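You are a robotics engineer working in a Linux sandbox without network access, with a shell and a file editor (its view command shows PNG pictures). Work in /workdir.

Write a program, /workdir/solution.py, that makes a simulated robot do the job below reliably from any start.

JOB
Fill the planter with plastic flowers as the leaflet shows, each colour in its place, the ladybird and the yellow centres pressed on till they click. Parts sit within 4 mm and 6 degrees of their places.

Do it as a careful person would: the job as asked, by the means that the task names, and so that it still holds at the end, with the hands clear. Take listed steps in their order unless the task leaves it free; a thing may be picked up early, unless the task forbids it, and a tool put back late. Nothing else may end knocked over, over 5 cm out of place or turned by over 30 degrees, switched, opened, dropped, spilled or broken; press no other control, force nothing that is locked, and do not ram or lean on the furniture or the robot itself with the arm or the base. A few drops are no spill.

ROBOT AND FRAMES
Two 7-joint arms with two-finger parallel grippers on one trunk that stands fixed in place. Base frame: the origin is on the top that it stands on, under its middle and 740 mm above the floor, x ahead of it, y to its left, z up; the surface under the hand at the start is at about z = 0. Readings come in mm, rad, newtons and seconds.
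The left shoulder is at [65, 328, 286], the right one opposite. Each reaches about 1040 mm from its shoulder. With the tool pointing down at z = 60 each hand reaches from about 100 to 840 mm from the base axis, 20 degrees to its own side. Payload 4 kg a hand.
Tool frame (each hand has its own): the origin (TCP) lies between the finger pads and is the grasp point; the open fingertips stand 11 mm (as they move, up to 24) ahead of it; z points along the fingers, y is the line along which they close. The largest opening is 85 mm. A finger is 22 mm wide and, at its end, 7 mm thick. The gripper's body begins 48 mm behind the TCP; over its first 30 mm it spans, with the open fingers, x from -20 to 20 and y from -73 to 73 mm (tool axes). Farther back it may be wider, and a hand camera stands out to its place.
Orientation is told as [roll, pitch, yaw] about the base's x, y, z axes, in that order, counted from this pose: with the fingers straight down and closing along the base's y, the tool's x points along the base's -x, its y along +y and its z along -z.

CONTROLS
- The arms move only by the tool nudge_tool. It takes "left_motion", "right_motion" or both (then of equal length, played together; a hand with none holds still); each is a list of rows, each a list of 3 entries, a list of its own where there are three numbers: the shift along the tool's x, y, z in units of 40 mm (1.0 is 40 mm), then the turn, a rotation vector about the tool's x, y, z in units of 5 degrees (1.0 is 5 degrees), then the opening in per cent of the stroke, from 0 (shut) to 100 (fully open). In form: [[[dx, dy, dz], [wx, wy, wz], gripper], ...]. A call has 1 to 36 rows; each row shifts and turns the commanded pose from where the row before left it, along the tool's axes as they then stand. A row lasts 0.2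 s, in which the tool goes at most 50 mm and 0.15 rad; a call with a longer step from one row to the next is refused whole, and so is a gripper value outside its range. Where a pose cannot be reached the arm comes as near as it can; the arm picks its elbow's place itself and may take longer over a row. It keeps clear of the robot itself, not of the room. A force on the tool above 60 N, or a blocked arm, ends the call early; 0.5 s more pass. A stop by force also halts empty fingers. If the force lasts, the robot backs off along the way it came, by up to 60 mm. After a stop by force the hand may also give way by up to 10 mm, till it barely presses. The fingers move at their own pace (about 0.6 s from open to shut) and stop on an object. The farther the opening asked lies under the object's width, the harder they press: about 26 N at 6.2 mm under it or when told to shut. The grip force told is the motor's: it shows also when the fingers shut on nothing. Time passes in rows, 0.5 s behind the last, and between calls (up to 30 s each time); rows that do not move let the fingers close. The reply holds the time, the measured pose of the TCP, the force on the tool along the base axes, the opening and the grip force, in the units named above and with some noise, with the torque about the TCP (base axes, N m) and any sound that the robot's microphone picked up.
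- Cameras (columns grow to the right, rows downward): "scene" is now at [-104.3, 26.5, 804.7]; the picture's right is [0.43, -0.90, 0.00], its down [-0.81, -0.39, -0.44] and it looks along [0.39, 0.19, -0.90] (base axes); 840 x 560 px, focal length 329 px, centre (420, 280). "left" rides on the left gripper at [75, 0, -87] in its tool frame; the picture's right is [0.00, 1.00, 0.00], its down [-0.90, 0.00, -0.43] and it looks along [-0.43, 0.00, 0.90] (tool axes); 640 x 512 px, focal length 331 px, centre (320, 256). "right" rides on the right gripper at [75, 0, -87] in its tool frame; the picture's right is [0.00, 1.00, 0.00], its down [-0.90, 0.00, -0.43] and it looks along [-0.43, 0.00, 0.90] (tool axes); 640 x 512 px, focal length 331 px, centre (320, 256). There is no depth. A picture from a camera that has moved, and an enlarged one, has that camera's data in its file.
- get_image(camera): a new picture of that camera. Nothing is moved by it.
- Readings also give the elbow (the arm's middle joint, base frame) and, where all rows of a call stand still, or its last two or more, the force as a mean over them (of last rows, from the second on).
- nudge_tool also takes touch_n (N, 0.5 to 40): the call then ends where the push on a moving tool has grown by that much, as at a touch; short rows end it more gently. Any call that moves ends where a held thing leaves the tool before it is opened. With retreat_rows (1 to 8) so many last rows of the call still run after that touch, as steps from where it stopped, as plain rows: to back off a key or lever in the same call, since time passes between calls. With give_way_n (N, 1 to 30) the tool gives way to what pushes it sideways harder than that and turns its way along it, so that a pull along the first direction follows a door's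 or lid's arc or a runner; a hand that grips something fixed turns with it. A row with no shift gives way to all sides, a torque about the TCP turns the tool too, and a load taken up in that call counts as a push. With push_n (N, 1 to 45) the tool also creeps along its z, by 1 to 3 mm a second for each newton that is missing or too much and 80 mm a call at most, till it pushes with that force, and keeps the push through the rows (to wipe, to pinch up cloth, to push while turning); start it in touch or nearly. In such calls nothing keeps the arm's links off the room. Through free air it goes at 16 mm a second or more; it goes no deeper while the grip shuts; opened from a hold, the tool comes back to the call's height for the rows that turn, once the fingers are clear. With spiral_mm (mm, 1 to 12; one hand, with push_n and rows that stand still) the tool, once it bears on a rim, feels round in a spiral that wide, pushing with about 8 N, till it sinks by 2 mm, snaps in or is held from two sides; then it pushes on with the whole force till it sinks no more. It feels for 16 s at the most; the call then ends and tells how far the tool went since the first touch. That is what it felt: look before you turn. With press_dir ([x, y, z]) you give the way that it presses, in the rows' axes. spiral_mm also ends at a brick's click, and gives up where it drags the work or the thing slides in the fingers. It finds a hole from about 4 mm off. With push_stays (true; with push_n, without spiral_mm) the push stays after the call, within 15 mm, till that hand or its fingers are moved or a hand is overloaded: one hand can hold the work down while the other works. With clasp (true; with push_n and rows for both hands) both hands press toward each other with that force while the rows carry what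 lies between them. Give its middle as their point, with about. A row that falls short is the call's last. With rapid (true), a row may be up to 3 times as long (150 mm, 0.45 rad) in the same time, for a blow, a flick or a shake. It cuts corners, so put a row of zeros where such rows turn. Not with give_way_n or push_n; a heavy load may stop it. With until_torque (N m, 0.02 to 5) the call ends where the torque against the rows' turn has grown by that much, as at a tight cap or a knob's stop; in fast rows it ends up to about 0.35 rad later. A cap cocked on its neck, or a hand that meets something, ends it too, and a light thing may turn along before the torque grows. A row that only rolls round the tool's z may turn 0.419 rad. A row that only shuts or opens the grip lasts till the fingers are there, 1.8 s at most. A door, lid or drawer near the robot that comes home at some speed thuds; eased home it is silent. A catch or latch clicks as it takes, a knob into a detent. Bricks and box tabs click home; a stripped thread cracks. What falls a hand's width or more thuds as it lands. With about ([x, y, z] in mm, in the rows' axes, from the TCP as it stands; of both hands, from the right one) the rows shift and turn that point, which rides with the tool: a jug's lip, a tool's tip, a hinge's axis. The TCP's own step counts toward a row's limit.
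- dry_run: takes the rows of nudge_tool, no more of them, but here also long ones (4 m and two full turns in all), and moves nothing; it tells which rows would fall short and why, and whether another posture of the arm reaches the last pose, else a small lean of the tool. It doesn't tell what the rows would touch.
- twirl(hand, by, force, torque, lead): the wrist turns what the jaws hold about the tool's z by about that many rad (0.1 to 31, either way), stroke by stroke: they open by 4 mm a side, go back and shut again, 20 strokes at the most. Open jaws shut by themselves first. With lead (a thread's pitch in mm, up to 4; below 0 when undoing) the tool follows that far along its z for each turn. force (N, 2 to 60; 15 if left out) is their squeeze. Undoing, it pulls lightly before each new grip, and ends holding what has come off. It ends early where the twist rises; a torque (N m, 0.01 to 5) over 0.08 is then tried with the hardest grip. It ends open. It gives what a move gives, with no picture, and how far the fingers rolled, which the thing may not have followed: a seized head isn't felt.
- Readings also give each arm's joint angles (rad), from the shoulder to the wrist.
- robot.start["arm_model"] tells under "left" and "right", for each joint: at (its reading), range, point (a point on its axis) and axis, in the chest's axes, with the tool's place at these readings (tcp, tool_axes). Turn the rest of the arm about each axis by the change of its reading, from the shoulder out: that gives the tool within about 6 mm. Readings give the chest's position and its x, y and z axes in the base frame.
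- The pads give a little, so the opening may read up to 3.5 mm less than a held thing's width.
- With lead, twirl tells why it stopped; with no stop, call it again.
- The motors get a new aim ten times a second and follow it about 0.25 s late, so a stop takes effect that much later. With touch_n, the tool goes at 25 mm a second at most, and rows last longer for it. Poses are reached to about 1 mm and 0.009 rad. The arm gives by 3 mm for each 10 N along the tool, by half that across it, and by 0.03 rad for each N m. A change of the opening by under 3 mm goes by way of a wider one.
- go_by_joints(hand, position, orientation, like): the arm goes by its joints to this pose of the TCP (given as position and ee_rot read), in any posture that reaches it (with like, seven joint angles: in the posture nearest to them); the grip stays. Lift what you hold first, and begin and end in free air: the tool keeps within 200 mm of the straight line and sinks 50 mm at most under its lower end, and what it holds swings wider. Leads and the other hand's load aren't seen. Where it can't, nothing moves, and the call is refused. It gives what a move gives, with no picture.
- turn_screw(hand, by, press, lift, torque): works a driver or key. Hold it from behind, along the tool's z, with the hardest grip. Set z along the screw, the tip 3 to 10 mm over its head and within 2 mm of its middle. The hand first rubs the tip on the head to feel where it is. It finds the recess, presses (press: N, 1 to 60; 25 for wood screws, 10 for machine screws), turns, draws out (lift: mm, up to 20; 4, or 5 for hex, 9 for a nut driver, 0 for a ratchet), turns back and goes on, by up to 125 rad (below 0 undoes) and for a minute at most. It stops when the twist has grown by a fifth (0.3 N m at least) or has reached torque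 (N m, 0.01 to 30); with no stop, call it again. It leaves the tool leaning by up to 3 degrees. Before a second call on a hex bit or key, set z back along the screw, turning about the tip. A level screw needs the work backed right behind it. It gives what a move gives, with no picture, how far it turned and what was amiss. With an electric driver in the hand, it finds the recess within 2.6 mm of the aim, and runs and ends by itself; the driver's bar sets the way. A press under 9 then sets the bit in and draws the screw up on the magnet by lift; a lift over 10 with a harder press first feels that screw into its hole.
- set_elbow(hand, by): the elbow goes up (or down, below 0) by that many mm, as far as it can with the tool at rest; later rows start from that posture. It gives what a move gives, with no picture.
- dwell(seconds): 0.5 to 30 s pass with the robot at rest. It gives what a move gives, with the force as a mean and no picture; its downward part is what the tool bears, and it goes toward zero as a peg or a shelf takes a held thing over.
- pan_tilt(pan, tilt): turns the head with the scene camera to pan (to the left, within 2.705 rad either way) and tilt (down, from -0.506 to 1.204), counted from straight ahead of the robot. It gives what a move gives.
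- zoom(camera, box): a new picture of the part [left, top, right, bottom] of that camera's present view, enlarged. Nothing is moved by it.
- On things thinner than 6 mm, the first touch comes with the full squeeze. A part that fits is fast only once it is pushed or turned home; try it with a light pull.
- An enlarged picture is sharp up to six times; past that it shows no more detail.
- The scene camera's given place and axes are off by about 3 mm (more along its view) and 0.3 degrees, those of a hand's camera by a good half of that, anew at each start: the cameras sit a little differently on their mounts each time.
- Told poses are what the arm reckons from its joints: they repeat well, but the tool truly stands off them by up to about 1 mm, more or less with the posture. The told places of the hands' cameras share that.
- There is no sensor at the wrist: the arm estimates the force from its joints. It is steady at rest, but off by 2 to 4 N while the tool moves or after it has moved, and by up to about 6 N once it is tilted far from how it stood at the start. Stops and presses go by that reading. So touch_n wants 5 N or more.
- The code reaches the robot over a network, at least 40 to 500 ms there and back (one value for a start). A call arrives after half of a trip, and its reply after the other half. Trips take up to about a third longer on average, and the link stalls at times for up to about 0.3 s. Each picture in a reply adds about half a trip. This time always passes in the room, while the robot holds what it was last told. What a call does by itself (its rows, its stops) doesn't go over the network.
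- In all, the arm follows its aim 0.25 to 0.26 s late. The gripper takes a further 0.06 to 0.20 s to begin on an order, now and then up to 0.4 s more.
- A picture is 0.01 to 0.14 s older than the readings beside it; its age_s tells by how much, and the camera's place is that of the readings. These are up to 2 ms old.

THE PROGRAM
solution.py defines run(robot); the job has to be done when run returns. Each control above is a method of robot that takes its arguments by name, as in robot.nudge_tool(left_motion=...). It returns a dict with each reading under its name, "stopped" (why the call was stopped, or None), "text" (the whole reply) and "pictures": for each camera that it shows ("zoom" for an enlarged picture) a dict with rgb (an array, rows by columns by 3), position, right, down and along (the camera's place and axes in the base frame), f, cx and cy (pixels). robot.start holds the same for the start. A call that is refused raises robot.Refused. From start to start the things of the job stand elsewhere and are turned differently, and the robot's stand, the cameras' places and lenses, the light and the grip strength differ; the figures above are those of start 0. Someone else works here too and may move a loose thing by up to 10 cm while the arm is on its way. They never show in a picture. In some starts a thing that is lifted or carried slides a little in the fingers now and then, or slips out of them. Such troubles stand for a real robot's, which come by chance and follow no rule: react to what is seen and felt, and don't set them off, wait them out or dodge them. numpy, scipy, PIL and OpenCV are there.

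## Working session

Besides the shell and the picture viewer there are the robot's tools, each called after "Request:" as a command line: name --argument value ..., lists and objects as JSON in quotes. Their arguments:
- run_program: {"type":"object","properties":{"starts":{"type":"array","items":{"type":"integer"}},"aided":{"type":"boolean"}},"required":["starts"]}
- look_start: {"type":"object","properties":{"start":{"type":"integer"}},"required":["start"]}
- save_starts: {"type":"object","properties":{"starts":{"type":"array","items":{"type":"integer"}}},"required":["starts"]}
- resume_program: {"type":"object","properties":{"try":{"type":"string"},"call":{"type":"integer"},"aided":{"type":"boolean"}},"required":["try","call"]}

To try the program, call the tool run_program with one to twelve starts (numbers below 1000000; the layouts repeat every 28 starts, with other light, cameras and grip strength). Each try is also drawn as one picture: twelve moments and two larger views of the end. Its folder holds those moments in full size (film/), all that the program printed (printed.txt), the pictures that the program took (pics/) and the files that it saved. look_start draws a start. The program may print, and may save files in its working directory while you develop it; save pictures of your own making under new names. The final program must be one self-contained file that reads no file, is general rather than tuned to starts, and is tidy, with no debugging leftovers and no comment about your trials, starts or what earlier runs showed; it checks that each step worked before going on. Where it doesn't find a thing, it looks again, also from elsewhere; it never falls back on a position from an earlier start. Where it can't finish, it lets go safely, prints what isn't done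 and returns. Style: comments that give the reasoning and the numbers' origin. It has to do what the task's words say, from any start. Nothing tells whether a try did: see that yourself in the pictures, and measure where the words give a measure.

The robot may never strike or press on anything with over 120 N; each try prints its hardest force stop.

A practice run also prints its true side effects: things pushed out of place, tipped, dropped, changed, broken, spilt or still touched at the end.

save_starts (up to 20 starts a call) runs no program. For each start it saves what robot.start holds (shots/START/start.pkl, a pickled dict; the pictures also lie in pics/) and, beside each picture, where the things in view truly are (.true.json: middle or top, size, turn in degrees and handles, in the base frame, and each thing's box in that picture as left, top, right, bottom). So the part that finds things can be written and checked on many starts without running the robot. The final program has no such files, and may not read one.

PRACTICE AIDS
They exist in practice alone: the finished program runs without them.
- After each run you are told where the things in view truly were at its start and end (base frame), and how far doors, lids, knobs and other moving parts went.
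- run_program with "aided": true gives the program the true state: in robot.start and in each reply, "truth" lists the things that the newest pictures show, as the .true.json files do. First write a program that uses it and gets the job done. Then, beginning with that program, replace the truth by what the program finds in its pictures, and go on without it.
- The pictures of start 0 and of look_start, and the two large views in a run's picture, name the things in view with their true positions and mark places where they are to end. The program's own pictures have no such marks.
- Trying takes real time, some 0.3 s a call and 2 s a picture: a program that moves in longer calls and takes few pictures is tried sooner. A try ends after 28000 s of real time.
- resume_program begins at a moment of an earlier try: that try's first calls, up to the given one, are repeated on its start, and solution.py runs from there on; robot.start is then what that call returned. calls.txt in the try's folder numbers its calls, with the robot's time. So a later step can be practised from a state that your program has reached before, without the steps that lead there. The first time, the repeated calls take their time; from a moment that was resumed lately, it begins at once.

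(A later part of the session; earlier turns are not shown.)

```bash
cd /workdir && cat src/d_find.py src/e_arm.py
```

```text
# ---------------------------------------------------------------- finding things

def locate(view, mask, pieces, pose, span, yaws=(0.0,), grain=1.5, above=-np.inf):
    """Tries level shifts (up to `span`) and turns, for the pose at which the mask is set
    just inside the body's outline and not outside. Returns that pose and its score."""
    mask = cv2.GaussianBlur(mask.astype(np.float32), (0, 0),
                            max(0.4 * grain * view.scale(pose[:3, 3]), 0.5))
    steps = np.arange(-int(span / grain), int(span / grain) + 1) * grain
    shifts = block(steps, steps, [0])
    best, best_score = pose, -1.0
    for yaw in yaws:
        trial = pose_of(pose[:3, 3], turn(UP * yaw) @ pose[:3, :3])
        points, normals = outline(view, pieces, trial, 1.5 * grain)
        keep = points[:, 2] > above
        if keep.sum() < 4:
            continue
        points = carry(trial, points[keep])
        inward = normals[keep] * -grain * view.scale(points.mean(axis=0))
        pixels = view.project(points + shifts[:, None])
        scores = (pick(mask, pixels + inward) - pick(mask, pixels - inward)).mean(axis=1)
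        scores -= 0.03 * np.linalg.norm(shifts, axis=1) / span  # a tie goes to the nearer
        if scores.max() > best_score:
            best, best_score = shifted(trial, shifts[scores.argmax()]), float(scores.max())
    return best, best_score


def filled_share(view, pieces, pose, colour):
    """How much of the body's area in the picture has the colour."""
    area = (view.cover(pieces, pose) > 0) & (view.hidden == 0)
    return float(view.colour(colour)[area].mean()) if area.any() else 0.0


def spot(view, kind, colour, guess, span):
    """Looks for an upright part near the guess. Returns its pose and a trust from 0 to 1."""
    turns = kind.folds > 1
    yaws = np.arange(0, 2 * math.pi / kind.folds, 0.105) if turns else (0.0,)
    pose, score = locate(view, view.colour(colour), kind.pieces, guess, span, yaws)
    if score < 0.2:
        return pose, 0.0
    pose, share = fit([view], kind.pieces, pose, [3, 3, 0.5, 0, 0, 0.1 * turns],
                      "green" if kind in STEMS else None)
    if filled_share(view, kind.pieces, pose, colour) < 0.4:
        return pose, 0.0
    if kind is LADYBIRD:
        pose, match = face_ladybird(view, pose)
        share *= match > 0.3
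    return pose, share


def face_ladybird(view, pose):
    """Turns the pose to where the black markings match, and says how well they do."""
    angles = np.radians(np.arange(360))
    rings = np.array([[r * heading(a) for a in angles] for r in np.arange(2.5, 8.6, 0.5)])
    pattern = np.any([np.linalg.norm(rings - r * heading(math.radians(a)), axis=2) < size
                      for r, a, size in MARKINGS], axis=0).astype(float)
    pixels = view.project(carry(pose, rings + UP * 12.5))
    dull = -sample(view.rgb[..., 0] - view.rgb[..., 1], pixels)
    dull = np.maximum(dull, np.median(dull) * 0.7)  # so that shading on the red doesn't count
    pattern, dull = pattern - pattern.mean(), dull - dull.mean()
    matches = [(np.roll(pattern, k, axis=1) * dull).sum() for k in range(360)]
    return (pose @ upright([0, 0, 0], angles[np.argmax(matches)]),
            max(matches) / (norm(pattern) * norm(dull) + 1e-6))


def spot_dark(view, pieces, guess, span):
    """The place of a hole or of the peg, both dark on the pale planter; None if not there."""
    blue = view.rgb[..., 2]
    around = pick(blue, view.project(guess + lathe([(14, 0), (20, 0)])))
    dark = (blue < 0.62 * np.median(around)) & (view.colour("green") == 0)
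    pose, score = locate(view, dark, pieces, upright(guess), span, grain=1.0)
    if score < 0.45:
        return None
    pose, share = fit([view], pieces, pose, [2, 2, 0, 0, 0, 0], reach=1.5, spacing=0.5)
    return pose[:3, 3] if share > 0.7 else None


def planter_through(marks, places):
    """The planter's pose that brings its own points `marks` nearest to these places."""
    a, b = np.array(marks) @ [1, 1j, 0], np.array(places) @ [1, 1j, 0]
    yaw = float(np.angle(np.vdot(a - a.mean(), b - b.mean())))
    origin = b.mean() - a.mean() * np.exp(1j * yaw)
    return upright([origin.real, origin.imag, 0], yaw)


def planter_blue(view):
    """The blue mask with the marbling's white streaks closed."""
    scale = view.f / (view.eye[2] - PLANTER_TOP)
    return cv2.morphologyEx(view.colour("blue"), cv2.MORPH_CLOSE, disc(7 * scale))


def planter_guesses(view):
    """Rough poses of the blue patches that are about as large as the planter."""
    guesses = []
    for pixels in blobs(planter_blue(view), 400):
        points = view.on_level(pixels, 0.75 * PLANTER_TOP)[:, :2].astype(np.float32)
        (x, y), (a, b), angle = cv2.minAreaRect(points)
        misfit = abs(max(a, b) - 315) + 2 * abs(min(a, b) - 80)
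        if misfit < 160:
            guesses.append((misfit, upright([x, y, 0], math.radians(angle + 90 * (a < b)))))
    return [pose for _, pose in sorted(guesses, key=lambda guess: guess[0])]


def planter_by_holes(view, guess):
    """The row of holes lies off the middle, which tells the planter's ends apart."""
    guess, _ = locate(view, planter_blue(view), PLANTER, guess, 30, np.arange(-5, 6) * 0.02, 3)
    for yaw in (0, math.pi):
        pose = guess @ upright([0, 0, 0], yaw)
        found = [(hole, spot_dark(view, HOLE, carry(pose, hole), 8)) for hole in HOLES]
        found = [pair for pair in found if pair[1] is not None]
        if len(found) >= 3:
            return planter_through(*zip(*found))
    return None


def standing_stems(view):
    """Rough places of stems that stand in the rack: upright green lines that begin at its top."""
    green = cv2.GaussianBlur(view.colour("green").astype(np.float32), (0, 0), 0.6)
    feet = view.on_level(np.argwhere(green > 0.5)[:, ::-1], RACK_TOP) * [1, 1, 0]
    feet = np.unique(np.round(feet[np.hypot(*feet[:, :2].T) < 1100] / 1.5), axis=0) * 1.5
    near = (view.eye - feet) * [1, 1, 0]
    near /= np.linalg.norm(near, axis=1, keepdims=True) + 1e-6
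    side = np.cross(near, UP)

    def greenness(offset, heights):
        lines = (feet + offset)[:, None] + np.outer(heights, UP)
        return pick(green, view.project(lines)).mean(axis=1)

    shaft = np.arange(RACK_TOP, 95, 4)
    scores = (greenness(0, shaft) - 0.5 * greenness(near * 9, [RACK_TOP, RACK_TOP - 4])
              - 0.4 * (greenness(side * 10, shaft) + greenness(side * -10, shaft)))
    places = []
    while len(scores) and scores.max() > 0.55:
        places.append(feet[scores.argmax()] + UP * RACK_FLOOR)
        scores[np.linalg.norm(feet - places[-1], axis=1) < 30] = 0
    return places


def spot_stem(view, place):
    """Kind, pose and trust of the stem that stands near this place."""
    pose, _ = spot(view, SHORT, "green", upright(place), 12)
    beyond = carry(pose, np.outer(np.arange(SHORT.height + 10, TALL.height - 5), UP))
    kind = TALL if pick(view.colour("green"), view.project(beyond)).mean() > 0.5 else SHORT
    return (kind, *spot(view, kind, "green", pose, 12))


def read_leaflet(view):
    """Finds the row of five yellow centres in the leaflet's view from above. Returns the
    leaflet's pose and the petals' colours from the ladybird's end on, or None."""
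    dots = [view.on_level(pixels.mean(axis=0), DOT_HEIGHT)
            for pixels in blobs(view.colour("yellow"), 8)]
    dots = np.array(dots[:120]).reshape(-1, 3)
    for first, last in itertools.permutations(dots, 2):
        row = np.linspace(first, last, 5)
        yaw = bearing(last - first) + math.pi / 2
        if (abs(norm(last - first) - 4 * DOT_PITCH) > 6 or heading(yaw) @ (first - view.eye) < 0
                or np.linalg.norm(row[:, None] - dots, axis=2).min(axis=1).max() > 1.5):
            continue
        pose = upright(row[2] * [1, 1, 0], yaw)
        board = pose[:3, :3] @ turn([0, LEAFLET_LEAN - math.pi / 2, 0])
        petals = view.project(row[:, None] + lathe([(6, 0), (7.5, 0)]) @ board.T)
        votes = np.array([pick(view.colour(name), petals).mean(axis=1) for name in HEAD_COLOURS])
        flowers, chosen = linear_sum_assignment(-votes.T)
        if np.sort(votes[chosen, flowers])[1] < 0.15:  # four sure colours settle the fifth
            continue
        return pose, [HEAD_COLOURS[k] for k in chosen]
    return None


# ---------------------------------------------------------------- the robot

STROKE = 85.0
CAMERA_ON_TOOL = pose_of([75.0, 0.0, -87.2], np.array([[0, 1, 0], [-0.9026, 0, -0.4305],
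                                                        [-0.4305, 0, 0.9026]]).T)
WRIST_TURN = 2.85  # the last joint ends at 3.05 rad either way
PARK_HEIGHT = 420.0  # the fingers clear the leaflets' top edges, which are at 260 mm


def fingertips(opening):
    """How far the fingertips stand ahead of the TCP, as felt on the table."""
    return float(np.interp(opening, [19, 35, 51, 68, 85], [24.4, 23.4, 21.2, 17.2, 11.4]))


def finger_boxes(opening):
    """Pads, finger backs, links and palm, as ranges along the tool's x, y and z."""
    tip, half = fingertips(opening), opening / 2
    boxes = [((-20, 20), (-73, 73), (-75, -48))]
    for side in (-1, 1):
        for x, inner, outer, back, front in [(11, 0, 7.5, 38, 0), (8, 7, 14, 45, 16),
                                             (20, 1, 16, 70, 37), (14, 14, 33, 70, 43)]:
            boxes.append(((-x, x), (side * (half + inner), side * (half + outer)),
                          (tip - back, tip - front)))
    return boxes


def hand_points(opening):
    """Points over the faces that the hand turns to the work: fingers, body, camera, wrist."""
    boxes = finger_boxes(opening) + [((-38, 38), (-42, 42), (-130, -75)),
                                     ((58, 102), (-20, 20), (-130, -72)),
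                                     ((-48, 102), (-48, 48), (-300, -130))]
    return np.vstack([block(*(np.linspace(*ends, int(abs(ends[1] - ends[0]) / 6) + 2)
                              for ends in (xs, ys)), zs[1:]) for xs, ys, zs in boxes])


class Camera:
    """Takes whole pictures, and enlarged ones of a place in the room."""

    def __init__(self, robot, name):
        self.robot, self.name, self.mount = robot, name, np.zeros(6)
        self.lens = View(robot.start["pictures"][name])

    def develop(self, picture):
        return View(picture, self.mount)

    def whole(self):
        view = self.develop(self.robot.get_image(camera=self.name)["pictures"][self.name])
        self.lens.told = view.told
        return view

    def enlarged(self, points, margin):
        self.lens.remount(self.mount)
        points = np.reshape(points, (-1, 3))
        pixels, size = self.lens.project(points), self.lens.size
        extent = np.ptp(pixels, axis=0) + 2 * margin * self.lens.scale(points.mean(axis=0))
        half = size / 2 * np.clip((extent / size).max(), 1 / 6, 1)  # sharp up to six times
        middle = np.clip((pixels.min(axis=0) + pixels.max(axis=0)) / 2, half, size - half)
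        box = [int(round(edge)) for edge in (*(middle - half), *(middle + half))]
        return self.develop(self.robot.zoom(camera=self.name, box=box)["pictures"]["zoom"])


class Arm(Camera):
    """An arm with its gripper and hand camera. It is kept elbow up, in an upright plane
    through its base, so that only the hand ever comes near the things on the table."""

    def __init__(self, robot, name):
        super().__init__(robot, name)
        start = robot.start
        model = start["arm_model"][name]
        chest = pose_of(start["chest position"], np.array(start["chest axes"]).T)
        joints, tcp = carry(chest, model["point"]), carry(chest, model["tcp"])
        self.shoulder = np.array([*joints[0, :2], joints[1, 2]])
        self.upper, self.fore = norm(joints[3] - joints[1]), norm(joints[5] - joints[3])
        self.hand = norm(tcp - joints[5])
        self.sense = math.copysign(1, model["axis"][0][2])  # the two arms are mirrored
        self.bends = model["range"][3][1] - 0.04, model["range"][5][1] - 0.1
        self.opening, self.calibrated, self.parked = STROKE, False, False
        self.part = self.grip = None  # what it holds, and its pose in the tool's frame
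        self.note(start)

    def note(self, reply):
        angles = Rotation.from_euler("xyz", reply[f"{self.name}_ee_rot"])
        self.pose = pose_of(reply[f"{self.name}_position"], angles.as_matrix() @ FINGERS_DOWN)
        self.width = reply[f"{self.name}_grip_width"]
        self.force = np.array(reply[f"{self.name}_ft_force"])
        self.stopped = reply["stopped"]
        self.clicked = "click" in reply["text"].lower()
        log_reply(self, reply)  #DBG

    def develop(self, picture):
        view = View(picture, self.mount)
        view.tool = view.told @ inverse(CAMERA_ON_TOOL)
        view.hide([block(*box) for box in finger_boxes(self.width)], view.tool)
        return view

    def enlarged(self, points, margin):
        self.lens.told = self.pose @ CAMERA_ON_TOOL
        return super().enlarged(points, margin)

    def polar(self, tool):
        """The wrist's azimuth and radius about the base, the TCP's height, the tool's turn
        from 'camera outward', and its lean."""
        wrist = tool[:3, 3] - self.hand * tool[:3, 2] - self.shoulder
        yaw = bearing(tool[:3, 1]) - math.pi / 2
        return np.array([bearing(wrist), norm(wrist[:2]), tool[2, 3],
                         wrap(yaw - bearing(wrist) - math.pi), math.atan2(tool[2, 0], -tool[2, 2])])

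    def from_polar(self, azimuth, radius, z, twist, lean):
        axes = tool_axes(azimuth + twist + math.pi, lean)
        x, y, _ = self.shoulder + radius * heading(azimuth) + self.hand * axes[:, 2]
        return pose_of([x, y, z], axes)

    def radii(self, z, lean):
        """The wrist's least and greatest radius with the TCP at this height."""
        rise = z + self.hand * math.cos(lean) - self.shoulder[2]
        spans = [self.upper ** 2 + self.fore ** 2 + 2 * self.upper * self.fore * math.cos(bend)
                 for bend in (self.bends[0], 0.3)]
        near, far = (math.sqrt(max(span - rise ** 2, 0)) for span in spans)
        return max(near, 190.0), far  # nearer than that, the hand would meet the upper arm

    def posture(self, tool):
        """Elbow-up joint angles for the pose, near enough to choose that posture by."""
        azimuth, radius, z, twist, lean = self.polar(tool)
        rise = z + self.hand * math.cos(lean) - self.shoulder[2]
        elbow = math.acos(np.clip((radius ** 2 + rise ** 2 - self.upper ** 2 - self.fore ** 2)
                                  / (2 * self.upper * self.fore), -1, 1))
        shoulder = math.atan2(radius, rise) - math.atan2(self.fore * math.sin(elbow),
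                                                         self.upper + self.fore * math.cos(elbow))
        slope = math.pi - math.atan2(tool[:3, 2] @ heading(azimuth), -tool[2, 2])
        return [self.sense * azimuth, shoulder, 0.0, elbow, 0.0, slope - shoulder - elbow,
                self.sense * twist]

    def reaches(self, tool):
        azimuth, radius, z, twist, lean = self.polar(tool)
        near, far = self.radii(z, lean)
        if not (near <= radius <= far and abs(twist) < WRIST_TURN and abs(azimuth) < 2.6):
            return False
        joints = self.posture(tool)
        slope = joints[1] + joints[3]
        forearm = math.sin(slope) * heading(azimuth) + math.cos(slope) * UP
        return forearm @ tool[:3, 2] > math.cos(self.bends[1])

    def play(self, rows, **options):
        grip = 100 * self.opening / STROKE
        rows = [[(shift / 40).tolist(), (np.degrees(twist) / 5).tolist(), grip]
                for shift, twist in rows]
        self.note(self.robot.nudge_tool(**{f"{self.name}_motion": rows}, **options))

    def rest(self, rows=1, **options):
        self.play([(np.zeros(3), np.zeros(3))] * rows, **options)

    def set_opening(self, opening):
        self.opening = float(np.clip(opening, 0, STROKE))
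        self.rest()

    def slide(self, target, step=30.0, **options):
        """Goes straight to the pose, at most `step` mm a row. False if it was stopped."""
        shift = target[:3, 3] - self.pose[:3, 3]
        twist = turn_vector(self.pose[:3, :3].T @ target[:3, :3])
        count = math.ceil(max(norm(shift) / step, norm(twist) / 0.12, 1))
        rows = [((self.pose[:3, :3] @ turn(twist * k / count)).T @ shift / count, twist / count)
                for k in range(count)]
        for first in range(0, count, 36):
            self.play(rows[first:first + 36], **options)
            if self.stopped:
                return False
        return True

    def move(self, target, step=30.0):
        """A straight move through free air."""
        self.slide(target, step)
        self.check_arrival(target)

    def check_arrival(self, target):
        if self.stopped or norm(self.pose[:3, 3] - target[:3, 3]) > 5:
            raise Setback(f"the {self.name} arm did not arrive ({self.stopped})")

    def settle(self, target, point):
        """Moves, then corrects until `point` (tool frame) is level within 0.35 mm of its aim."""
        for _ in range(4):
            self.move(target, 15.0)
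            if norm((carry(self.pose, point) - carry(target, point))[:2]) < 0.35:
                break

    def swing(self, target):
        angles = Rotation.from_matrix(target[:3, :3] @ FINGERS_DOWN).as_euler("xyz")
        self.parked = False
        try:
            self.note(self.robot.go_by_joints(hand=self.name, position=target[:3, 3].tolist(),
                                              orientation=angles.tolist(),
                                              like=[float(q) for q in self.posture(target)]))
        except self.robot.Refused as refusal:
            raise Setback(f"the {self.name} arm found no way ({refusal})") from refusal
        self.check_arrival(target)

    def parking(self):
        """Out to its own side and back, where it hides nothing and leaves the other arm room."""
        return self.from_polar(math.copysign(2.2, self.shoulder[1]), 450.0, PARK_HEIGHT, 0.0, 0.0)
```

```bash
cd /workdir && cat src/f_table.py src/z_debug.py dev/vt.py
```

```text
# ---------------------------------------------------------------- the table

CELL = 2.0  # of the map of heights; what pictures show is kept at twice that
MAP_CORNER, MAP_SHAPE = np.array([-300.0, -1100.0]), (640, 1100)
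TALLEST = 290.0  # nothing on the tables stands higher than the leaflets
MARGINS = (2, 6, 12, 20)  # sideways clearances by which poses are graded


def cells_of(points):
    """Map cells as (column, row): rows run along x and columns along y."""
    return ((np.asarray(points)[..., :2] - MAP_CORNER) / CELL)[..., ::-1]


class Table:
    """What is known of the table: the kit's parts, and how high anything else may stand."""

    def __init__(self):
        self.parts, self.seats = [], []
        self.planter = self.rack = self.leaflet = None
        self.ground = np.zeros((MAP_SHAPE[0] // 2, MAP_SHAPE[1] // 2, 3))
        self.ground[..., :2] = np.indices(self.ground.shape[:2]).transpose(1, 2, 0) * 2 * CELL
        self.ground[..., :2] += MAP_CORNER
        self.ceiling = np.full(self.ground.shape[:2], TALLEST, np.float32)
        # The robot stands on the table, so the strip just ahead of it is mostly bare top.
        self.bare = block(np.arange(70, 430, 8), np.arange(-230, 230, 8), [0])
        self.edge = None

    def bodies(self, but=()):
        """Pieces and pose of everything recognised."""
        found = [(pieces, pose) for pieces, pose in [(PLANTER, self.planter), (RACK, self.rack)]
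                 if pose is not None]
        found += [(part.kind.pieces, part.pose) for part in self.parts if part not in but]
        found += [(seat.kind.pieces, self.planter @ seat.place)
                  for seat in self.seats if seat.filled and seat not in but]
        return found

    def bare_mask(self, view):
        """Grows the known bare places up to where the colour changes in a step: light tints
        the top only gradually."""
        tints = cv2.GaussianBlur(view.tints(), (0, 0), 1.2)
        table = np.log(TABLE_RGB[[0, 2]] / TABLE_RGB[1])
        a, b = tints[..., 0] - table[0], tints[..., 1] - table[1]
        step = np.maximum(np.hypot(*np.gradient(a - b)), 0.7 * np.hypot(*np.gradient(a + b)))
        even = ((step < 0.016) & (a - b > -0.13) & (a - b < 0.3) & (np.abs(a + b) < 0.15)
                & (tints[..., 2] > -1.0) & (view.hidden == 0))
        even = cv2.morphologyEx(even.astype(np.uint8), cv2.MORPH_OPEN, disc(1))
        count, labels = cv2.connectedComponents(even, connectivity=4)
        seeds = view.project(self.bare)
        votes = np.bincount(pick(labels, seeds[view.shows(seeds)]), minlength=count)
        votes[0] = 0
        mask = (votes > max(30, 0.08 * votes.max()))[labels].astype(np.uint8)
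        return cv2.dilate(cv2.morphologyEx(mask, cv2.MORPH_CLOSE, disc(4)), disc(2))

    def carve(self, view):
        """A ray that ends on the bare top passed over everything on its way."""
        mask = self.bare_mask(view)
        pixels = view.project(self.ground)
        seen = self.ground[view.shows(pixels) & (pick(mask, pixels) > 0)]
        if self.edge is None:
            self.bare = seen[::2]
            self.edge = np.zeros((0, 1, 2), np.float32)
        self.edge = cv2.convexHull(np.vstack([self.edge, seen[:, None, :2].astype(np.float32)]))
        for pieces, pose in self.bodies():  # these are put into the map by their own shapes
            mask |= view.cover(pieces, pose, 9)
        for z in (200, 150, 110, 80, 55, 35, 20, 0):
            pixels = view.project(self.ground + UP * z)
            free = view.shows(pixels) & (pick(mask, pixels) > 0) & (z < view.eye[2] - 50)
            self.ceiling[free & (self.ceiling > z)] = z

    def holds(self, point, inset=0.0):
        return cv2.pointPolygonTest(self.edge, (float(point[0]), float(point[1])), True) >= inset

    def heights(self, but=(), margins=MARGINS):
        """For each sideways margin, the map of the heights to stay above."""
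        heights = cv2.resize(self.ceiling, MAP_SHAPE[::-1], interpolation=cv2.INTER_NEAREST)
        for pieces, pose in self.bodies(but) + [(LEAFLET, self.leaflet)]:
            for piece in pieces:
                points = carry(pose, piece)
                area = np.zeros(MAP_SHAPE, np.uint8)
                cv2.fillConvexPoly(area, cv2.convexHull(cells_of(points).round().astype(np.int32)), 1)
                heights[(area > 0) & (heights < points[:, 2].max())] = points[:, 2].max()
        heights[int((self.edge[..., 0].max() - MAP_CORNER[0]) / CELL) + 2:] = 2000  # the wall
        return {margin: cv2.dilate(heights, disc(margin / CELL)) for margin in margins}


def intrusion(heights, points):
    """How far the points would have to rise to be clear; below 0 if they are."""
    return float((pick(heights, cells_of(points)) - points[:, 2]).max())


def clearance(maps, points):
    """The widest sideways margin that the points keep, or 0."""
    return max([0] + [margin for margin, heights in maps.items() if intrusion(heights, points) < 0])




import os, sys, traceback, pickle, time
np.set_printoptions(suppress=True, precision=2, linewidth=200)
LOG = open('log.txt', 'w'); COUNT = [0]; T0 = time.time()
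os.makedirs('dbg', exist_ok=True)
def log(*a): print(*a, file=LOG, flush=True)
def pp(T): return '%s yaw %.1f tilt %.1f' % (T[:3, 3].round(2), np.degrees(yaw_of(T)), np.degrees(tilt_of(T)))
def log_reply(arm, r):
    n = arm.name; st = [f.name for f in traceback.extract_stack()[-7:-2]]
    extra = [l for l in r['text'].split('\n') if l.split(':')[0] not in r or 'sound' in l or 'heard' in l]
    log('  .', n[0], r['time'], '>'.join(s for s in st if s not in ('play', 'run', 'build', '<module>', '_run_code', 'slide')), r[n + '_position'], r[n + '_ee_rot'], 'F', r[n + '_ft_force'], 'w', r[n + '_grip_width'], r[n + '_finger_force'], 'q3', r[n + '_joint angles'][2], (r['stopped'] or '')[:110], extra or '')
def log_fit(tag, view, kind, pose, share):
    COUNT[0] += 1; pieces = getattr(kind, 'pieces', kind)
    log('#%d' % COUNT[0], tag, getattr(kind, 'name', ''), pp(pose), 'share %.2f' % share)
    im = view.rgb.astype(np.uint8).copy(); im[(view.hidden > 0) & (np.indices(view.hidden.shape).sum(0) % 8 == 0)] = (0, 160, 255)
    p, n = outline(view, pieces, pose, 1.0)
    for u in view.project(carry(pose, p)): cv2.circle(im, (int(u[0] * 8), int(u[1] * 8)), 10, (255, 0, 255), -1, cv2.LINE_AA, 3)
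    cv2.putText(im, '%s %.2f' % (tag, share), (5, 40), 0, .8, (255, 255, 0), 2)
    cv2.imwrite('dbg_%03d.jpg' % COUNT[0], im[..., ::-1])
def log_table(job):
    t = job.table
    log('planter', pp(t.planter), 'leaflet', pp(t.leaflet), [s.colour for s in sorted(t.seats[9::2], key=lambda s: s.hole)])
    for p in t.parts: log('  ', p.colour, p.kind.name, pp(p.pose))
    h = t.heights(margins=[2])[2]
    cv2.imwrite('map_%03d.png' % COUNT[0], cv2.applyColorMap(np.clip(np.sqrt(h) * 14, 0, 255).astype(np.uint8), cv2.COLORMAP_JET)[::-1, ::-1])
def log_end(job):
    v = job.look(job.scene, carry(job.table.planter, block((-150, 150), (-30, 30), (0, 160))), 10)
    cv2.imwrite('end.jpg', v.rgb.astype(np.uint8)[..., ::-1]); log_table(job); log('real time', time.time() - T0)
_run = run
def run(robot):
    try: _run(robot)
    except Exception as e:
        log(traceback.format_exc()); print('CRASH', repr(e))
import json,glob,pickle,time
from PIL import Image
for f in sorted(glob.glob('/workdir/src/[a-y]_*.py')): exec(open(f).read())
def load(f):
    c=json.load(open(f[:-4]+'.json')); c['rgb']=np.array(Image.open(f).convert('RGB')); return c
def save(f,im): Image.fromarray(np.asarray(im,np.uint8)).save('/workdir/pics/'+f)
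def tile(ims,cols):
    h=max(i.shape[0] for i in ims);w=max(i.shape[1] for i in ims)
    W=np.zeros((h*((len(ims)+cols-1)//cols),w*cols,3),np.uint8)
    for k,i in enumerate(ims):
        if i.ndim==2: i=np.dstack([i]*3)
        W[k//cols*h:k//cols*h+i.shape[0],k%cols*w:k%cols*w+i.shape[1]]=i
    return W
def draw(v,pieces,pose,im=None,col=(255,0,255)):
    im=v.rgb.astype(np.uint8).copy() if im is None else im
    p,n=outline(v,pieces,pose,1.0)
    for u in v.project(carry(pose,p)): cv2.circle(im,(int(u[0]*8),int(u[1]*8)),10,col,-1,cv2.LINE_AA,3)
    return im
def pp(T): return '%s yaw %.1f tilt %.1f'%(T[:3,3].round(2),np.degrees(yaw_of(T)),np.degrees(tilt_of(T)))
```

```bash
cd /workdir && cat src/g_job.py
```

```text
# ---------------------------------------------------------------- the job

TRUST = 0.7  # share of an outline that must be found to believe in a part
GAP = 9.0  # the fingers open this much wider than the part
TOUCH = 7.0  # N; the force reading wanders by up to 4 N on the move
PALM = 45.0  # a stem may reach this far behind the TCP; the palm is at 48
CROWDING = {0: 100.0, 2: 12.0, 6: 4.0, 12: 1.0, 20: 0.0}  # cost of each clearance
LEANS = np.radians([0, 5, -5, 10, -10, 15, -15, 20, -20, 26, -26])


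def grip_for(kind, spin, lean):
    """The pose, in the tool's frame, of an upright part gripped at this yaw and lean."""
    axes = tool_axes(spin, lean)
    tips = kind.tips + 11 * abs(math.sin(lean))  # a leaning pad's corner hangs lower
    contact = UP * (kind.tips + (14 if kind in STEMS else 4))
    if kind is HEAD:  # one petal reaches 3 mm farther than the two opposite it
        contact = contact + 1.5 * math.cos(5 * bearing(axes[:, 1])) * axes[:, 1]
    back = fingertips(kind.width) - (contact[2] - tips) / math.cos(lean)
    return inverse(pose_of(contact - back * axes[:, 2], axes))


class Job:
    def __init__(self, robot):
        self.robot, self.table = robot, Table()
        self.scene = Camera(robot, "scene")
        self.arms = [Arm(robot, "left"), Arm(robot, "right")]

    # ------------------------------------------------------------ getting about

    def route(self, arm, target, ground):
        """The lowest way up, across and down. Returns its corners in the arm's polar terms."""
        points = hand_points(arm.width)
        if arm.part:
            points = np.vstack([points, carry(arm.grip, arm.part.kind.corners[::5])])
        ends = [arm.polar(arm.pose), arm.polar(target)]
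        for z in np.arange(max(ends[0][2], ends[1][2]), 560, 15):
            corners = []
            for azimuth, radius, low, twist, lean in ends:
                # Straight up as far as the arm reaches, and from there on drawing in.
                top = max([low] + [h for h in np.linspace(low, z, 20)
                                   if radius <= arm.radii(h, lean)[1]])
                corners.append([np.array([azimuth, radius, top, twist, lean]),
                                np.array([azimuth, np.clip(radius, *arm.radii(z, lean)), z,
                                          twist, lean])])
            corners = corners[0] + corners[1][::-1]
            way = [stop for a, b in zip(corners, corners[1:]) for stop in
                   np.linspace(a, b, 2 + int(np.abs(b - a) @ [a[1], 1, 0, 100, 300] / 20))]
            if all(intrusion(ground, carry(arm.from_polar(*stop), points)) < -15 for stop in way):
                return corners
        raise Setback("there is no clear way")

    def travel(self, arm, target, descend=True):
        """Takes the tool over everything to above the target, and then down to it."""
        for other in self.arms:
            if other is not arm and arm.parked:
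                self.park(other)
        _, _, _, last = corners = self.route(arm, target, self.table.heights(margins=[20])[20])
        for corner in corners[:2]:
            if corner[2] > arm.pose[2, 3] + 3:
                arm.move(arm.from_polar(*corner))
        # Short swings keep close to the planned arc, and restore the elbow-up posture.
        hops = 1 + int(abs(corners[2][0] - corners[1][0]) / 1.2)
        for stop in np.linspace(corners[1], corners[2], hops + 1)[1:]:
            arm.swing(arm.from_polar(*stop))
        if descend:
            if target[2, 3] + 3 < last[2] < arm.pose[2, 3] - 3:
                arm.move(arm.from_polar(*last))
            if norm(target[:3, 3] - arm.pose[:3, 3]) > 3:
                arm.move(target)

    def park(self, arm):
        if not arm.parked:
            self.travel(arm, arm.parking())
            arm.parked = True

    def clear_view(self):
        """Nothing is mapped yet, so both arms first draw in and rise above the leaflets."""
        for arm in self.arms:
            azimuth, radius, _, twist, lean = arm.polar(arm.pose)
            arm.move(arm.from_polar(azimuth, min(radius, 380), PARK_HEIGHT, twist, lean))
        for arm in self.arms:
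            arm.swing(arm.parking())
            arm.parked = True

    # ------------------------------------------------------------ looking

    def look(self, camera, points=None, margin=0.0):
        view = camera.whole() if points is None else camera.enlarged(points, margin)
        view.balance(self.table.bare)
        return view

    def survey(self):
        """Finds the planter, the leaflet and the loose parts with the scene camera."""
        table = self.table
        ahead = 0.7 * self.robot.start["head pan, tilt"][0]
        for pan, tilt in [(0, 1.1), (0.5, 1.0), (-0.5, 1.0), (0, 0.8)]:
            self.robot.pan_tilt(pan=ahead + pan, tilt=tilt)
            whole = self.look(self.scene)
            table.carve(whole)
            for guess in planter_guesses(whole):
                if table.planter is None:
                    close = self.look(self.scene, carry(guess, PLANTER[0]), 40)
                    table.planter = planter_by_holes(close, guess)
            # The leaflet is sought where something small and blue is printed or lies.
            prints = [whole.on_level(pixels.mean(axis=0), DOT_HEIGHT)
                      for pixels in blobs(planter_blue(whole), 40)]
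            prints = [place for place in prints if table.holds(place)]
            while prints and table.leaflet is None:
                place = min(prints, key=lambda p: norm(p - 620 * heading(ahead)))
                prints = [other for other in prints if norm(other - place) > 70]
                reading = read_leaflet(self.look(self.scene, place, 150))
                if reading:
                    table.leaflet, table.seats = reading[0], seats_in_order(reading[1])
            if table.planter is not None and table.leaflet is not None:
                self.scan(self.scene, whole)
                return
        raise Setback("the planter or its leaflet is nowhere to be seen")

    def scan(self, camera, whole):
        """Adds the parts that this picture shows and that are not known yet."""
        table = self.table
        known = whole.cover(LEAFLET, table.leaflet)
        for pieces, pose in table.bodies():
            if pieces is not RACK:
                known |= whole.cover(pieces, pose, 7)
        hidden, whole.hidden = whole.hidden, whole.hidden | known
        for place in standing_stems(whole):
            if table.holds(place):
                close = self.look(camera, [place + UP * 30, place + UP * TALL.height], 22)
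                kind, pose, trust = spot_stem(close, place)
                log_fit('scan', close, kind, pose, trust)  #DBG
                if trust > TRUST:
                    self.enter(Part(kind, "green", pose))
        for colour in HEAD_COLOURS + ("teal", "yellow"):
            kinds = {"red": [HEAD, LADYBIRD], "teal": [COLLAR], "yellow": [CENTRE]}.get(colour, [HEAD])
            mask = cv2.morphologyEx(whole.colour(colour), cv2.MORPH_OPEN, disc(1))
            for pixels in blobs(cv2.morphologyEx(mask, cv2.MORPH_CLOSE, disc(1)), 8):
                points = whole.on_level(pixels, 7.0)
                _, sides, _ = cv2.minAreaRect(points[:, :2].astype(np.float32))
                place = points.mean(axis=0) * [1, 1, 0]
                if (min(sides) < 0.3 * kinds[-1].width or max(sides) > 2 * kinds[0].radius + 20
                        or not table.holds(place)
                        or any(norm(part.middle() - place) < 20 for part in table.parts)):
                    continue
                close = self.look(camera, place, kinds[0].radius + 20)
                for kind in kinds:
                    pose, trust = spot(close, kind, colour, upright(place), 12)
                    log_fit('scan ' + colour, close, kind, pose, trust)  #DBG
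                    if trust > TRUST:
                        self.enter(Part(kind, colour, pose))
                        break
        whole.hidden = hidden
        table.carve(whole)

    def enter(self, part):
        table = self.table
        table.parts = [other for other in table.parts if apart(other.pose, part.pose) > 14] + [part]
        feet = np.array([other.pose[:3, 3] for other in table.parts if other.kind in STEMS])
        if part.kind in STEMS and len(feet) == 5:
            along = np.linalg.svd(feet - feet.mean(axis=0))[2][0]
            table.rack = upright(feet.mean(axis=0) * [1, 1, 0], bearing(along))

    def wanted(self, seat):
        parts = [part for part in self.table.parts
                 if part.kind is seat.kind and part.colour == seat.colour]
        return min(parts, key=lambda part: apart(part.pose, self.table.planter)
                   + 1000 * len(part.failed), default=None)

    def find(self, seat):
        """A part for the seat. If none is known, the scene camera looks again, and then the
        hands look down from all over the table, first where most has been hidden."""
        table = self.table
        if not self.wanted(seat):
            for arm in self.arms:
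                self.park(arm)
            self.scan(self.scene, self.look(self.scene))
        lookouts = [(arm, arm.from_polar(azimuth, radius, 340.0, 0.0, 0.0))
                    for arm in self.arms for azimuth in np.arange(-1.5, 1.6, 0.5)
                    for radius in (300.0, 560.0)]
        lookouts = [(arm, tool) for arm, tool in lookouts
                    if table.holds(tool[:3, 3], -60) and apart(tool, table.planter) < 750
                    and tool[1, 3] * arm.shoulder[1] > 0 and norm(tool[:2, 3]) > 220]
        while lookouts and not self.wanted(seat):
            unseen = table.ground[::4, ::4][table.ceiling[::4, ::4] > 0]
            unseen = np.array([place for place in unseen if table.holds(place, 15)]).reshape(-1, 3)
            leaflet = carry(inverse(table.leaflet), unseen)
            unseen = unseen[(leaflet[:, 0] < -40) | (np.abs(leaflet[:, 1] - 134) > 215)]
            likely = np.exp(-np.sum((unseen - table.planter[:3, 3]) ** 2, axis=1) / 400 ** 2)
            best = np.argmax([likely[np.hypot(*(unseen - tool[:3, 3])[:, :2].T) < 170].sum()
                              for _, tool in lookouts])
            arm, tool = lookouts.pop(best)
            log('lookout', arm.name, tool[:3, 3])  #DBG
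            try:
                self.travel(arm, tool, descend=False)
            except Setback:
                continue
            arm.set_opening(STROKE)
            self.scan(arm, self.look(arm))
        if not self.wanted(seat):
            raise Setback("it is nowhere to be seen")
        return self.wanted(seat)

    def calibrate(self, arm):
        """Finds how the hand camera sits on its mount. The planter's holes are viewed from
        two heights and from opposite sides; only the true mount makes all views agree."""
        table = self.table
        ground = table.heights(margins=[20])[20]
        options = []
        for hole, yaw in itertools.product(HOLES, np.arange(0, math.pi, 0.26)):
            x, y, _ = carry(table.planter, hole)
            tools = [pose_of([x, y, z], tool_axes(yaw_of(table.planter) + yaw + side))
                     for z, side in [(210, 0), (110, 0), (110, math.pi), (210, math.pi)]]
            if all(arm.reaches(tool) and intrusion(ground, carry(tool, hand_points(STROKE))) < -15
                   for tool in tools):
                options.append((abs(hole[0]) / 100 + abs(math.cos(yaw)), tools))
        if not options:
            return  # too far away to work on the planter; it can still fetch things
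        sightings = []
        for tool in min(options, key=lambda option: option[0])[1]:
            self.travel(arm, tool)
            self.track_planter(arm)
            holes = [hole for hole in HOLES if apart(table.planter @ upright(hole), tool) < 135]
            view = self.look(arm, carry(table.planter, holes), 20)
            for hole in holes:
                place = spot_dark(view, HOLE, carry(table.planter, hole), 9)
                if place is not None:
                    sightings.append((view, hole, view.project(place), view.scale(place)))

        def misfit(guess):
            planter = table.planter @ upright([*guess[6:8], 0], guess[8])
            gaps = [guess[:6] * [0.05, 0.05, 0.05, 30, 30, 30]]  # mounts are within 2 mm, 0.2 deg
            for view, hole, pixel, scale in sightings:
                view.remount(guess[:6])
                gaps.append((view.project(carry(planter, hole)) - pixel) / scale)
            return np.concatenate(gaps)

        result = least_squares(misfit, np.zeros(9), loss="soft_l1", f_scale=0.3)
        log('calibrated', arm.name, result.x.round(4), len(sightings), result.fun.std())  #DBG
        if len({id(sighting[0]) for sighting in sightings}) < 4 or result.fun.std() > 0.35:
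            raise Setback("the views of the planter do not agree")
        arm.mount, arm.calibrated = result.x[:6], True
        table.planter = table.planter @ upright([*result.x[6:8], 0], result.x[8])

    def track_planter(self, camera):
        """Follows the planter by its outline: it is light, and someone may have moved it."""
        table = self.table
        view = self.look(camera)
        if getattr(camera, "part", None):
            view.hide(camera.part.kind.pieces, view.tool @ camera.grip)
        blue = planter_blue(view)
        pose, _ = locate(view, blue, PLANTER, table.planter, 115, np.arange(-12, 13) * 0.05, 6.0)
        pose, share = fit([view], PLANTER, pose, [5, 5, 0, 0, 0, 0.05], reach=9.0, spacing=3.0)
        log_fit('planter', view, PLANTER, pose, share)  #DBG
        if share < 0.4:
            raise Setback("the planter is not where it was")
        table.planter = pose

    # ------------------------------------------------------------ choosing a grip

    def strain(self, arm, tool, points, maps, rise):
        """Cost of working at this pose, or None if the arm cannot go straight up from it."""
        if not all(arm.reaches(shifted(tool, UP * z)) for z in (-3, rise)):
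            return None
        twist = arm.polar(tool)[3]
        return CROWDING[clearance(maps, carry(tool, points))] + 0.3 * (twist / WRIST_TURN) ** 4

    def seat_grips(self, seat):
        """For each arm, spin and lean that can fill the seat: the cost and the part's turn."""
        kind = seat.kind
        maps = self.table.heights([other for other in self.table.seats if other.hole == seat.hole])
        points = hand_points(kind.width + GAP)
        grips = {}
        for arm, lean in itertools.product([arm for arm in self.arms if arm.calibrated], LEANS):
            for spin in kind.spins if kind.folds else [0.0]:
                grip, options = inverse(grip_for(kind, spin, lean)), []
                for yaw in kind.alike():
                    tool = self.table.planter @ seat.place @ upright([0, 0, 0], yaw) @ grip
                    cost = self.strain(arm, tool, points, maps, seat.depth + kind.sight + 20)
                    if cost is not None:  # the fingers are best across the row of flowers
                        options.append((cost + 0.5 * abs(math.sin(spin + yaw)), yaw))
                if options and min(options)[0] < CROWDING[0]:
                    cost, yaw = min(options)
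                    for same in [spin] if kind.folds else kind.spins:
                        grips[arm, same, lean] = cost, yaw + spin - same
        return grips

    def pick_grips(self, part):
        """For each arm, spin and lean that can pick the part up: the cost."""
        maps, points = self.table.heights([part]), hand_points(part.kind.width + GAP)
        grips = {}
        for arm, spin, lean in itertools.product(self.arms, part.kind.spins, LEANS):
            tool = part.pose @ inverse(grip_for(part.kind, spin, lean))
            cost = self.strain(arm, tool, points, maps, 70)
            if cost is not None:
                tried = sum(other is arm and norm(axes - tool[:3, :3]) < 0.6
                            for other, axes in part.failed)
                grips[arm, spin, lean] = cost + 25 * abs(lean) + 0.8 * arm.parked + 6 * tried
        return grips

    def choose(self, part, at_seat):
        """The best arm, spin and lean. A grip that suits the part's place but not its seat
        means setting the part down in between, which is counted as a cost."""
        grips = self.pick_grips(part)
        if not grips:
            raise Setback("it is out of reach")
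        costs = {key: cost + min(at_seat.get(key, [np.inf])[0] + 50 * abs(key[2]), 9.0)
                 for key, cost in grips.items()}
        best = min(costs, key=costs.get)
        log('choose', best[0].name, np.degrees(best[1:]), grips[best], at_seat.get(best))  #DBG
        return best, grips[best]

    # ------------------------------------------------------------ picking up

    def sight(self, arm, part, span):
        """Measures the part again from where the hand is; forgets it if it has gone."""
        kind = part.kind
        view = self.look(arm, carry(part.pose, kind.corners), span + 6)
        if kind in STEMS:
            view.hidden |= view.cover(kind.pieces[:1], part.pose, 3) & ~view.cover(
                [lathe([(6, 45), (6, STEM_STEP)])], part.pose, 3) & 0
        pose, trust = spot(view, kind, part.colour, part.pose, span)
        log_fit('sight', view, kind, pose, trust)  #DBG
        if trust < TRUST:
            self.table.parts.remove(part)
            self.scan(arm, self.look(arm))
            raise Setback("it is no longer where it was seen")
        part.pose = pose
        return view

    def take(self, part, at_seat):
        """Picks the part up. Returns the arm, spin and lean that hold it."""
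        kind = part.kind
        (arm, spin, lean), _ = self.choose(part, at_seat)
        above = arm.polar(shifted(part.pose @ inverse(grip_for(kind, spin, lean)), UP * 130))
        above[1] = np.clip(above[1], *arm.radii(above[2], lean))
        above = arm.from_polar(*above)
        ground = self.table.heights(margins=[20])[20]
        lift = max(intrusion(ground, carry(above, hand_points(arm.width))) + 20, 0)
        self.travel(arm, shifted(above, UP * lift))
        whole = self.look(arm)
        self.sight(arm, part, 14)
        self.scan(arm, whole)
        views = [self.sight(arm, part, 4)]
        seen_by, seen_at = arm, part.pose
        (arm, spin, lean), cost = self.choose(part, at_seat)
        grip = grip_for(kind, spin, lean)
        part.failed.append((arm, (part.pose @ inverse(grip))[:3, :3]))
        if cost >= CROWDING[0]:
            raise Setback("there is no room for the fingers")
        arm.set_opening(kind.width + GAP)
        hover = UP * (kind.height - kind.tips + 18)
        self.travel(arm, shifted(part.pose @ inverse(grip), hover))
        views.append(self.sight(arm, part, 8))
        if arm is seen_by and arm.calibrated and apart(part.pose, seen_at) < 2:
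            part.pose, _ = fit(views, kind.pieces, seen_at, [2, 2, 0.3, 0, 0, 0.1 * (kind.folds > 1)],
                               "green" if kind in STEMS else None, reach=2.0)
            log_fit('both', views[1], kind, part.pose, _)  #DBG
        elif kind.folds:  # keep the petal or leaf for which the grip was chosen
            slip = wrap(yaw_of(part.pose) - yaw_of(seen_at), 2 * math.pi / kind.folds)
            part.pose = upright(part.pose[:3, 3], yaw_of(seen_at) + slip)
        tool = part.pose @ inverse(grip)
        if apart(arm.pose, tool) > 1.5:
            arm.move(shifted(tool, hover))
        if not arm.slide(tool, 5.0, touch_n=TOUCH) and arm.pose[2, 3] > tool[2, 3] + 2:
            raise Setback("the fingers met something")
        if apart(arm.pose, tool) > 0.6:
            arm.move(tool)
        arm.set_opening(0)
        if abs(arm.width + 1.5 - kind.width) > 3.5:
            raise Setback("the fingers did not get hold of it")
        self.table.parts.remove(part)
        part.failed.pop()
        arm.part, arm.grip = part, inverse(arm.pose) @ part.pose
        arm.grip[1, 3] = grip[1, 3]  # the closing fingers centre it
        log('grip', arm.grip[:3, 3], arm.width)  #DBG
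        self.check_hold(arm)
        arm.move(shifted(arm.pose, UP * (55 if kind in STEMS else 30)), 12.0)
        self.check_hold(arm)
        return arm, spin, lean

    def check_hold(self, arm):
        """Measures how the part sits in the fingers now."""
        kind = arm.part.kind
        if arm.width < kind.width - 6:
            raise Setback("it slipped out of the fingers")
        view = self.look(arm, carry(arm.pose @ arm.grip, kind.corners), 10)
        pose, share = fit([view], kind.pieces, view.tool @ arm.grip,
                          [2, 2, 2, 0.1, 0.1, 0.1 * (kind.folds > 1)],
                          "green" if kind in STEMS else None)
        log_fit('hold', view, kind, pose, share)  #DBG
        g = inverse(view.tool) @ pose  #DBG
        log('   in hand', (g[:3, 3] - arm.grip[:3, 3]).round(2), np.degrees(turn_vector(g[:3, :3] @ arm.grip[:3, :3].T)).round(1))  #DBG

    # ------------------------------------------------------------ fitting

    def sight_seat(self, arm, seat):
        """Where the hole, the peg or the stem's tip is, seen past the part in the hand."""
        table = self.table
        goal = table.planter @ seat.place
        entry = goal[:3, 3] + UP * seat.depth
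        view = self.look(arm, entry, 20)
        view.hide(seat.kind.pieces, view.tool @ arm.grip)
        if seat.kind in STEMS:
            place = spot_dark(view, HOLE, carry(table.planter, HOLES[seat.hole]), 9)
            log_fit('hole', view, HOLE, upright(entry if place is None else place), place is not None)  #DBG
        elif seat.kind is LADYBIRD:
            place = spot_dark(view, PEG, carry(table.planter, PEG_AT), 9)
            log_fit('peg', view, PEG, upright(entry if place is None else place), place is not None)  #DBG
        else:
            # A stem leans by up to a degree in its hole, so only its top tells where to aim.
            stem = seat.stem
            above = stem.height - (6 if seat.kind is CENTRE else 26)
            pose, _ = locate(view, view.colour("green"), stem.pieces,
                             upright(entry - UP * stem.height), 9, grain=0.8, above=above)
            pose, share = fit([view], stem.pieces, pose, [2, 2, 0, 0, 0, 0], "green", 1.5,
                              max(above, stem.height - 12), 0.4)
            log_fit('tip', view, stem, pose, share)  #DBG
            place = pose[:3, 3] if share > TRUST else None
        if place is None:
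            raise Setback("its seat cannot be made out")
        return np.array([*place[:2], goal[2, 3]])

    def put(self, arm, seat, yaw):
        kind, table = seat.kind, self.table

        def tool_at(place):
            axes = (table.planter @ seat.place)[:3, :3] @ turn(UP * yaw)
            return pose_of(place, axes) @ inverse(arm.grip)

        def viewpoint():
            tool = tool_at((table.planter @ seat.place)[:3, 3] + UP * seat.depth)
            return shifted(tool, -kind.sight * tool[:3, 2])

        self.travel(arm, viewpoint(), descend=False)
        self.track_planter(arm)
        self.travel(arm, viewpoint())
        self.check_hold(arm)
        home = tool_at(self.sight_seat(arm, seat))
        arm.settle(shifted(home, UP * (seat.depth + 3)), arm.grip[:3, 3])
        log('home', home[:3, 3], 'depth', seat.depth)  #DBG
        stop = max(seat.depth - arm.grip[2, 3] - PALM, -1.0) if kind is COLLAR else -1.0
        arm.slide(shifted(arm.pose, UP * (home[2, 3] + stop - arm.pose[2, 3])), 2.5, touch_n=TOUCH)
        log('short of home', arm.pose[2, 3] - home[2, 3], stop)  #DBG
        if kind in SNAPS:
            for force in (10, 15, 20, 30):
                if not arm.clicked:
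                    arm.rest(4, push_n=force)
                    log('pushed', force, arm.pose[2, 3] - home[2, 3])  #DBG
        self.check_hold(arm)
        arm.set_opening(kind.width + GAP)
        arm.part = None
        seat.filled = True
        arm.move(shifted(arm.pose, UP * (max(seat.depth, kind.height - kind.tips) + 25)), 15.0)
        goal = table.planter @ seat.place
        view = self.look(arm, carry(goal, kind.corners), 10)
        pose, share = fit([view], kind.pieces, goal, [2, 2, 2, 0, 0, 0.1 * (kind.folds > 1)])
        log_fit('placed', view, kind, pose, share)  #DBG
        log('   off', pp(inverse(goal) @ pose))  #DBG

    def build(self):
        self.clear_view()
        self.survey()
        log_table(self)  #DBG
        for arm in self.arms:
            self.calibrate(arm)
        for seat in self.table.seats:
            log('=====', seat)  #DBG
            at_seat = self.seat_grips(seat)
            key = self.take(self.find(seat), at_seat)
            self.put(key[0], seat, at_seat[key][1])
        for arm in self.arms:
            self.park(arm)
        log_end(self)  #DBG


def run(robot):
    Job(robot).build()
```

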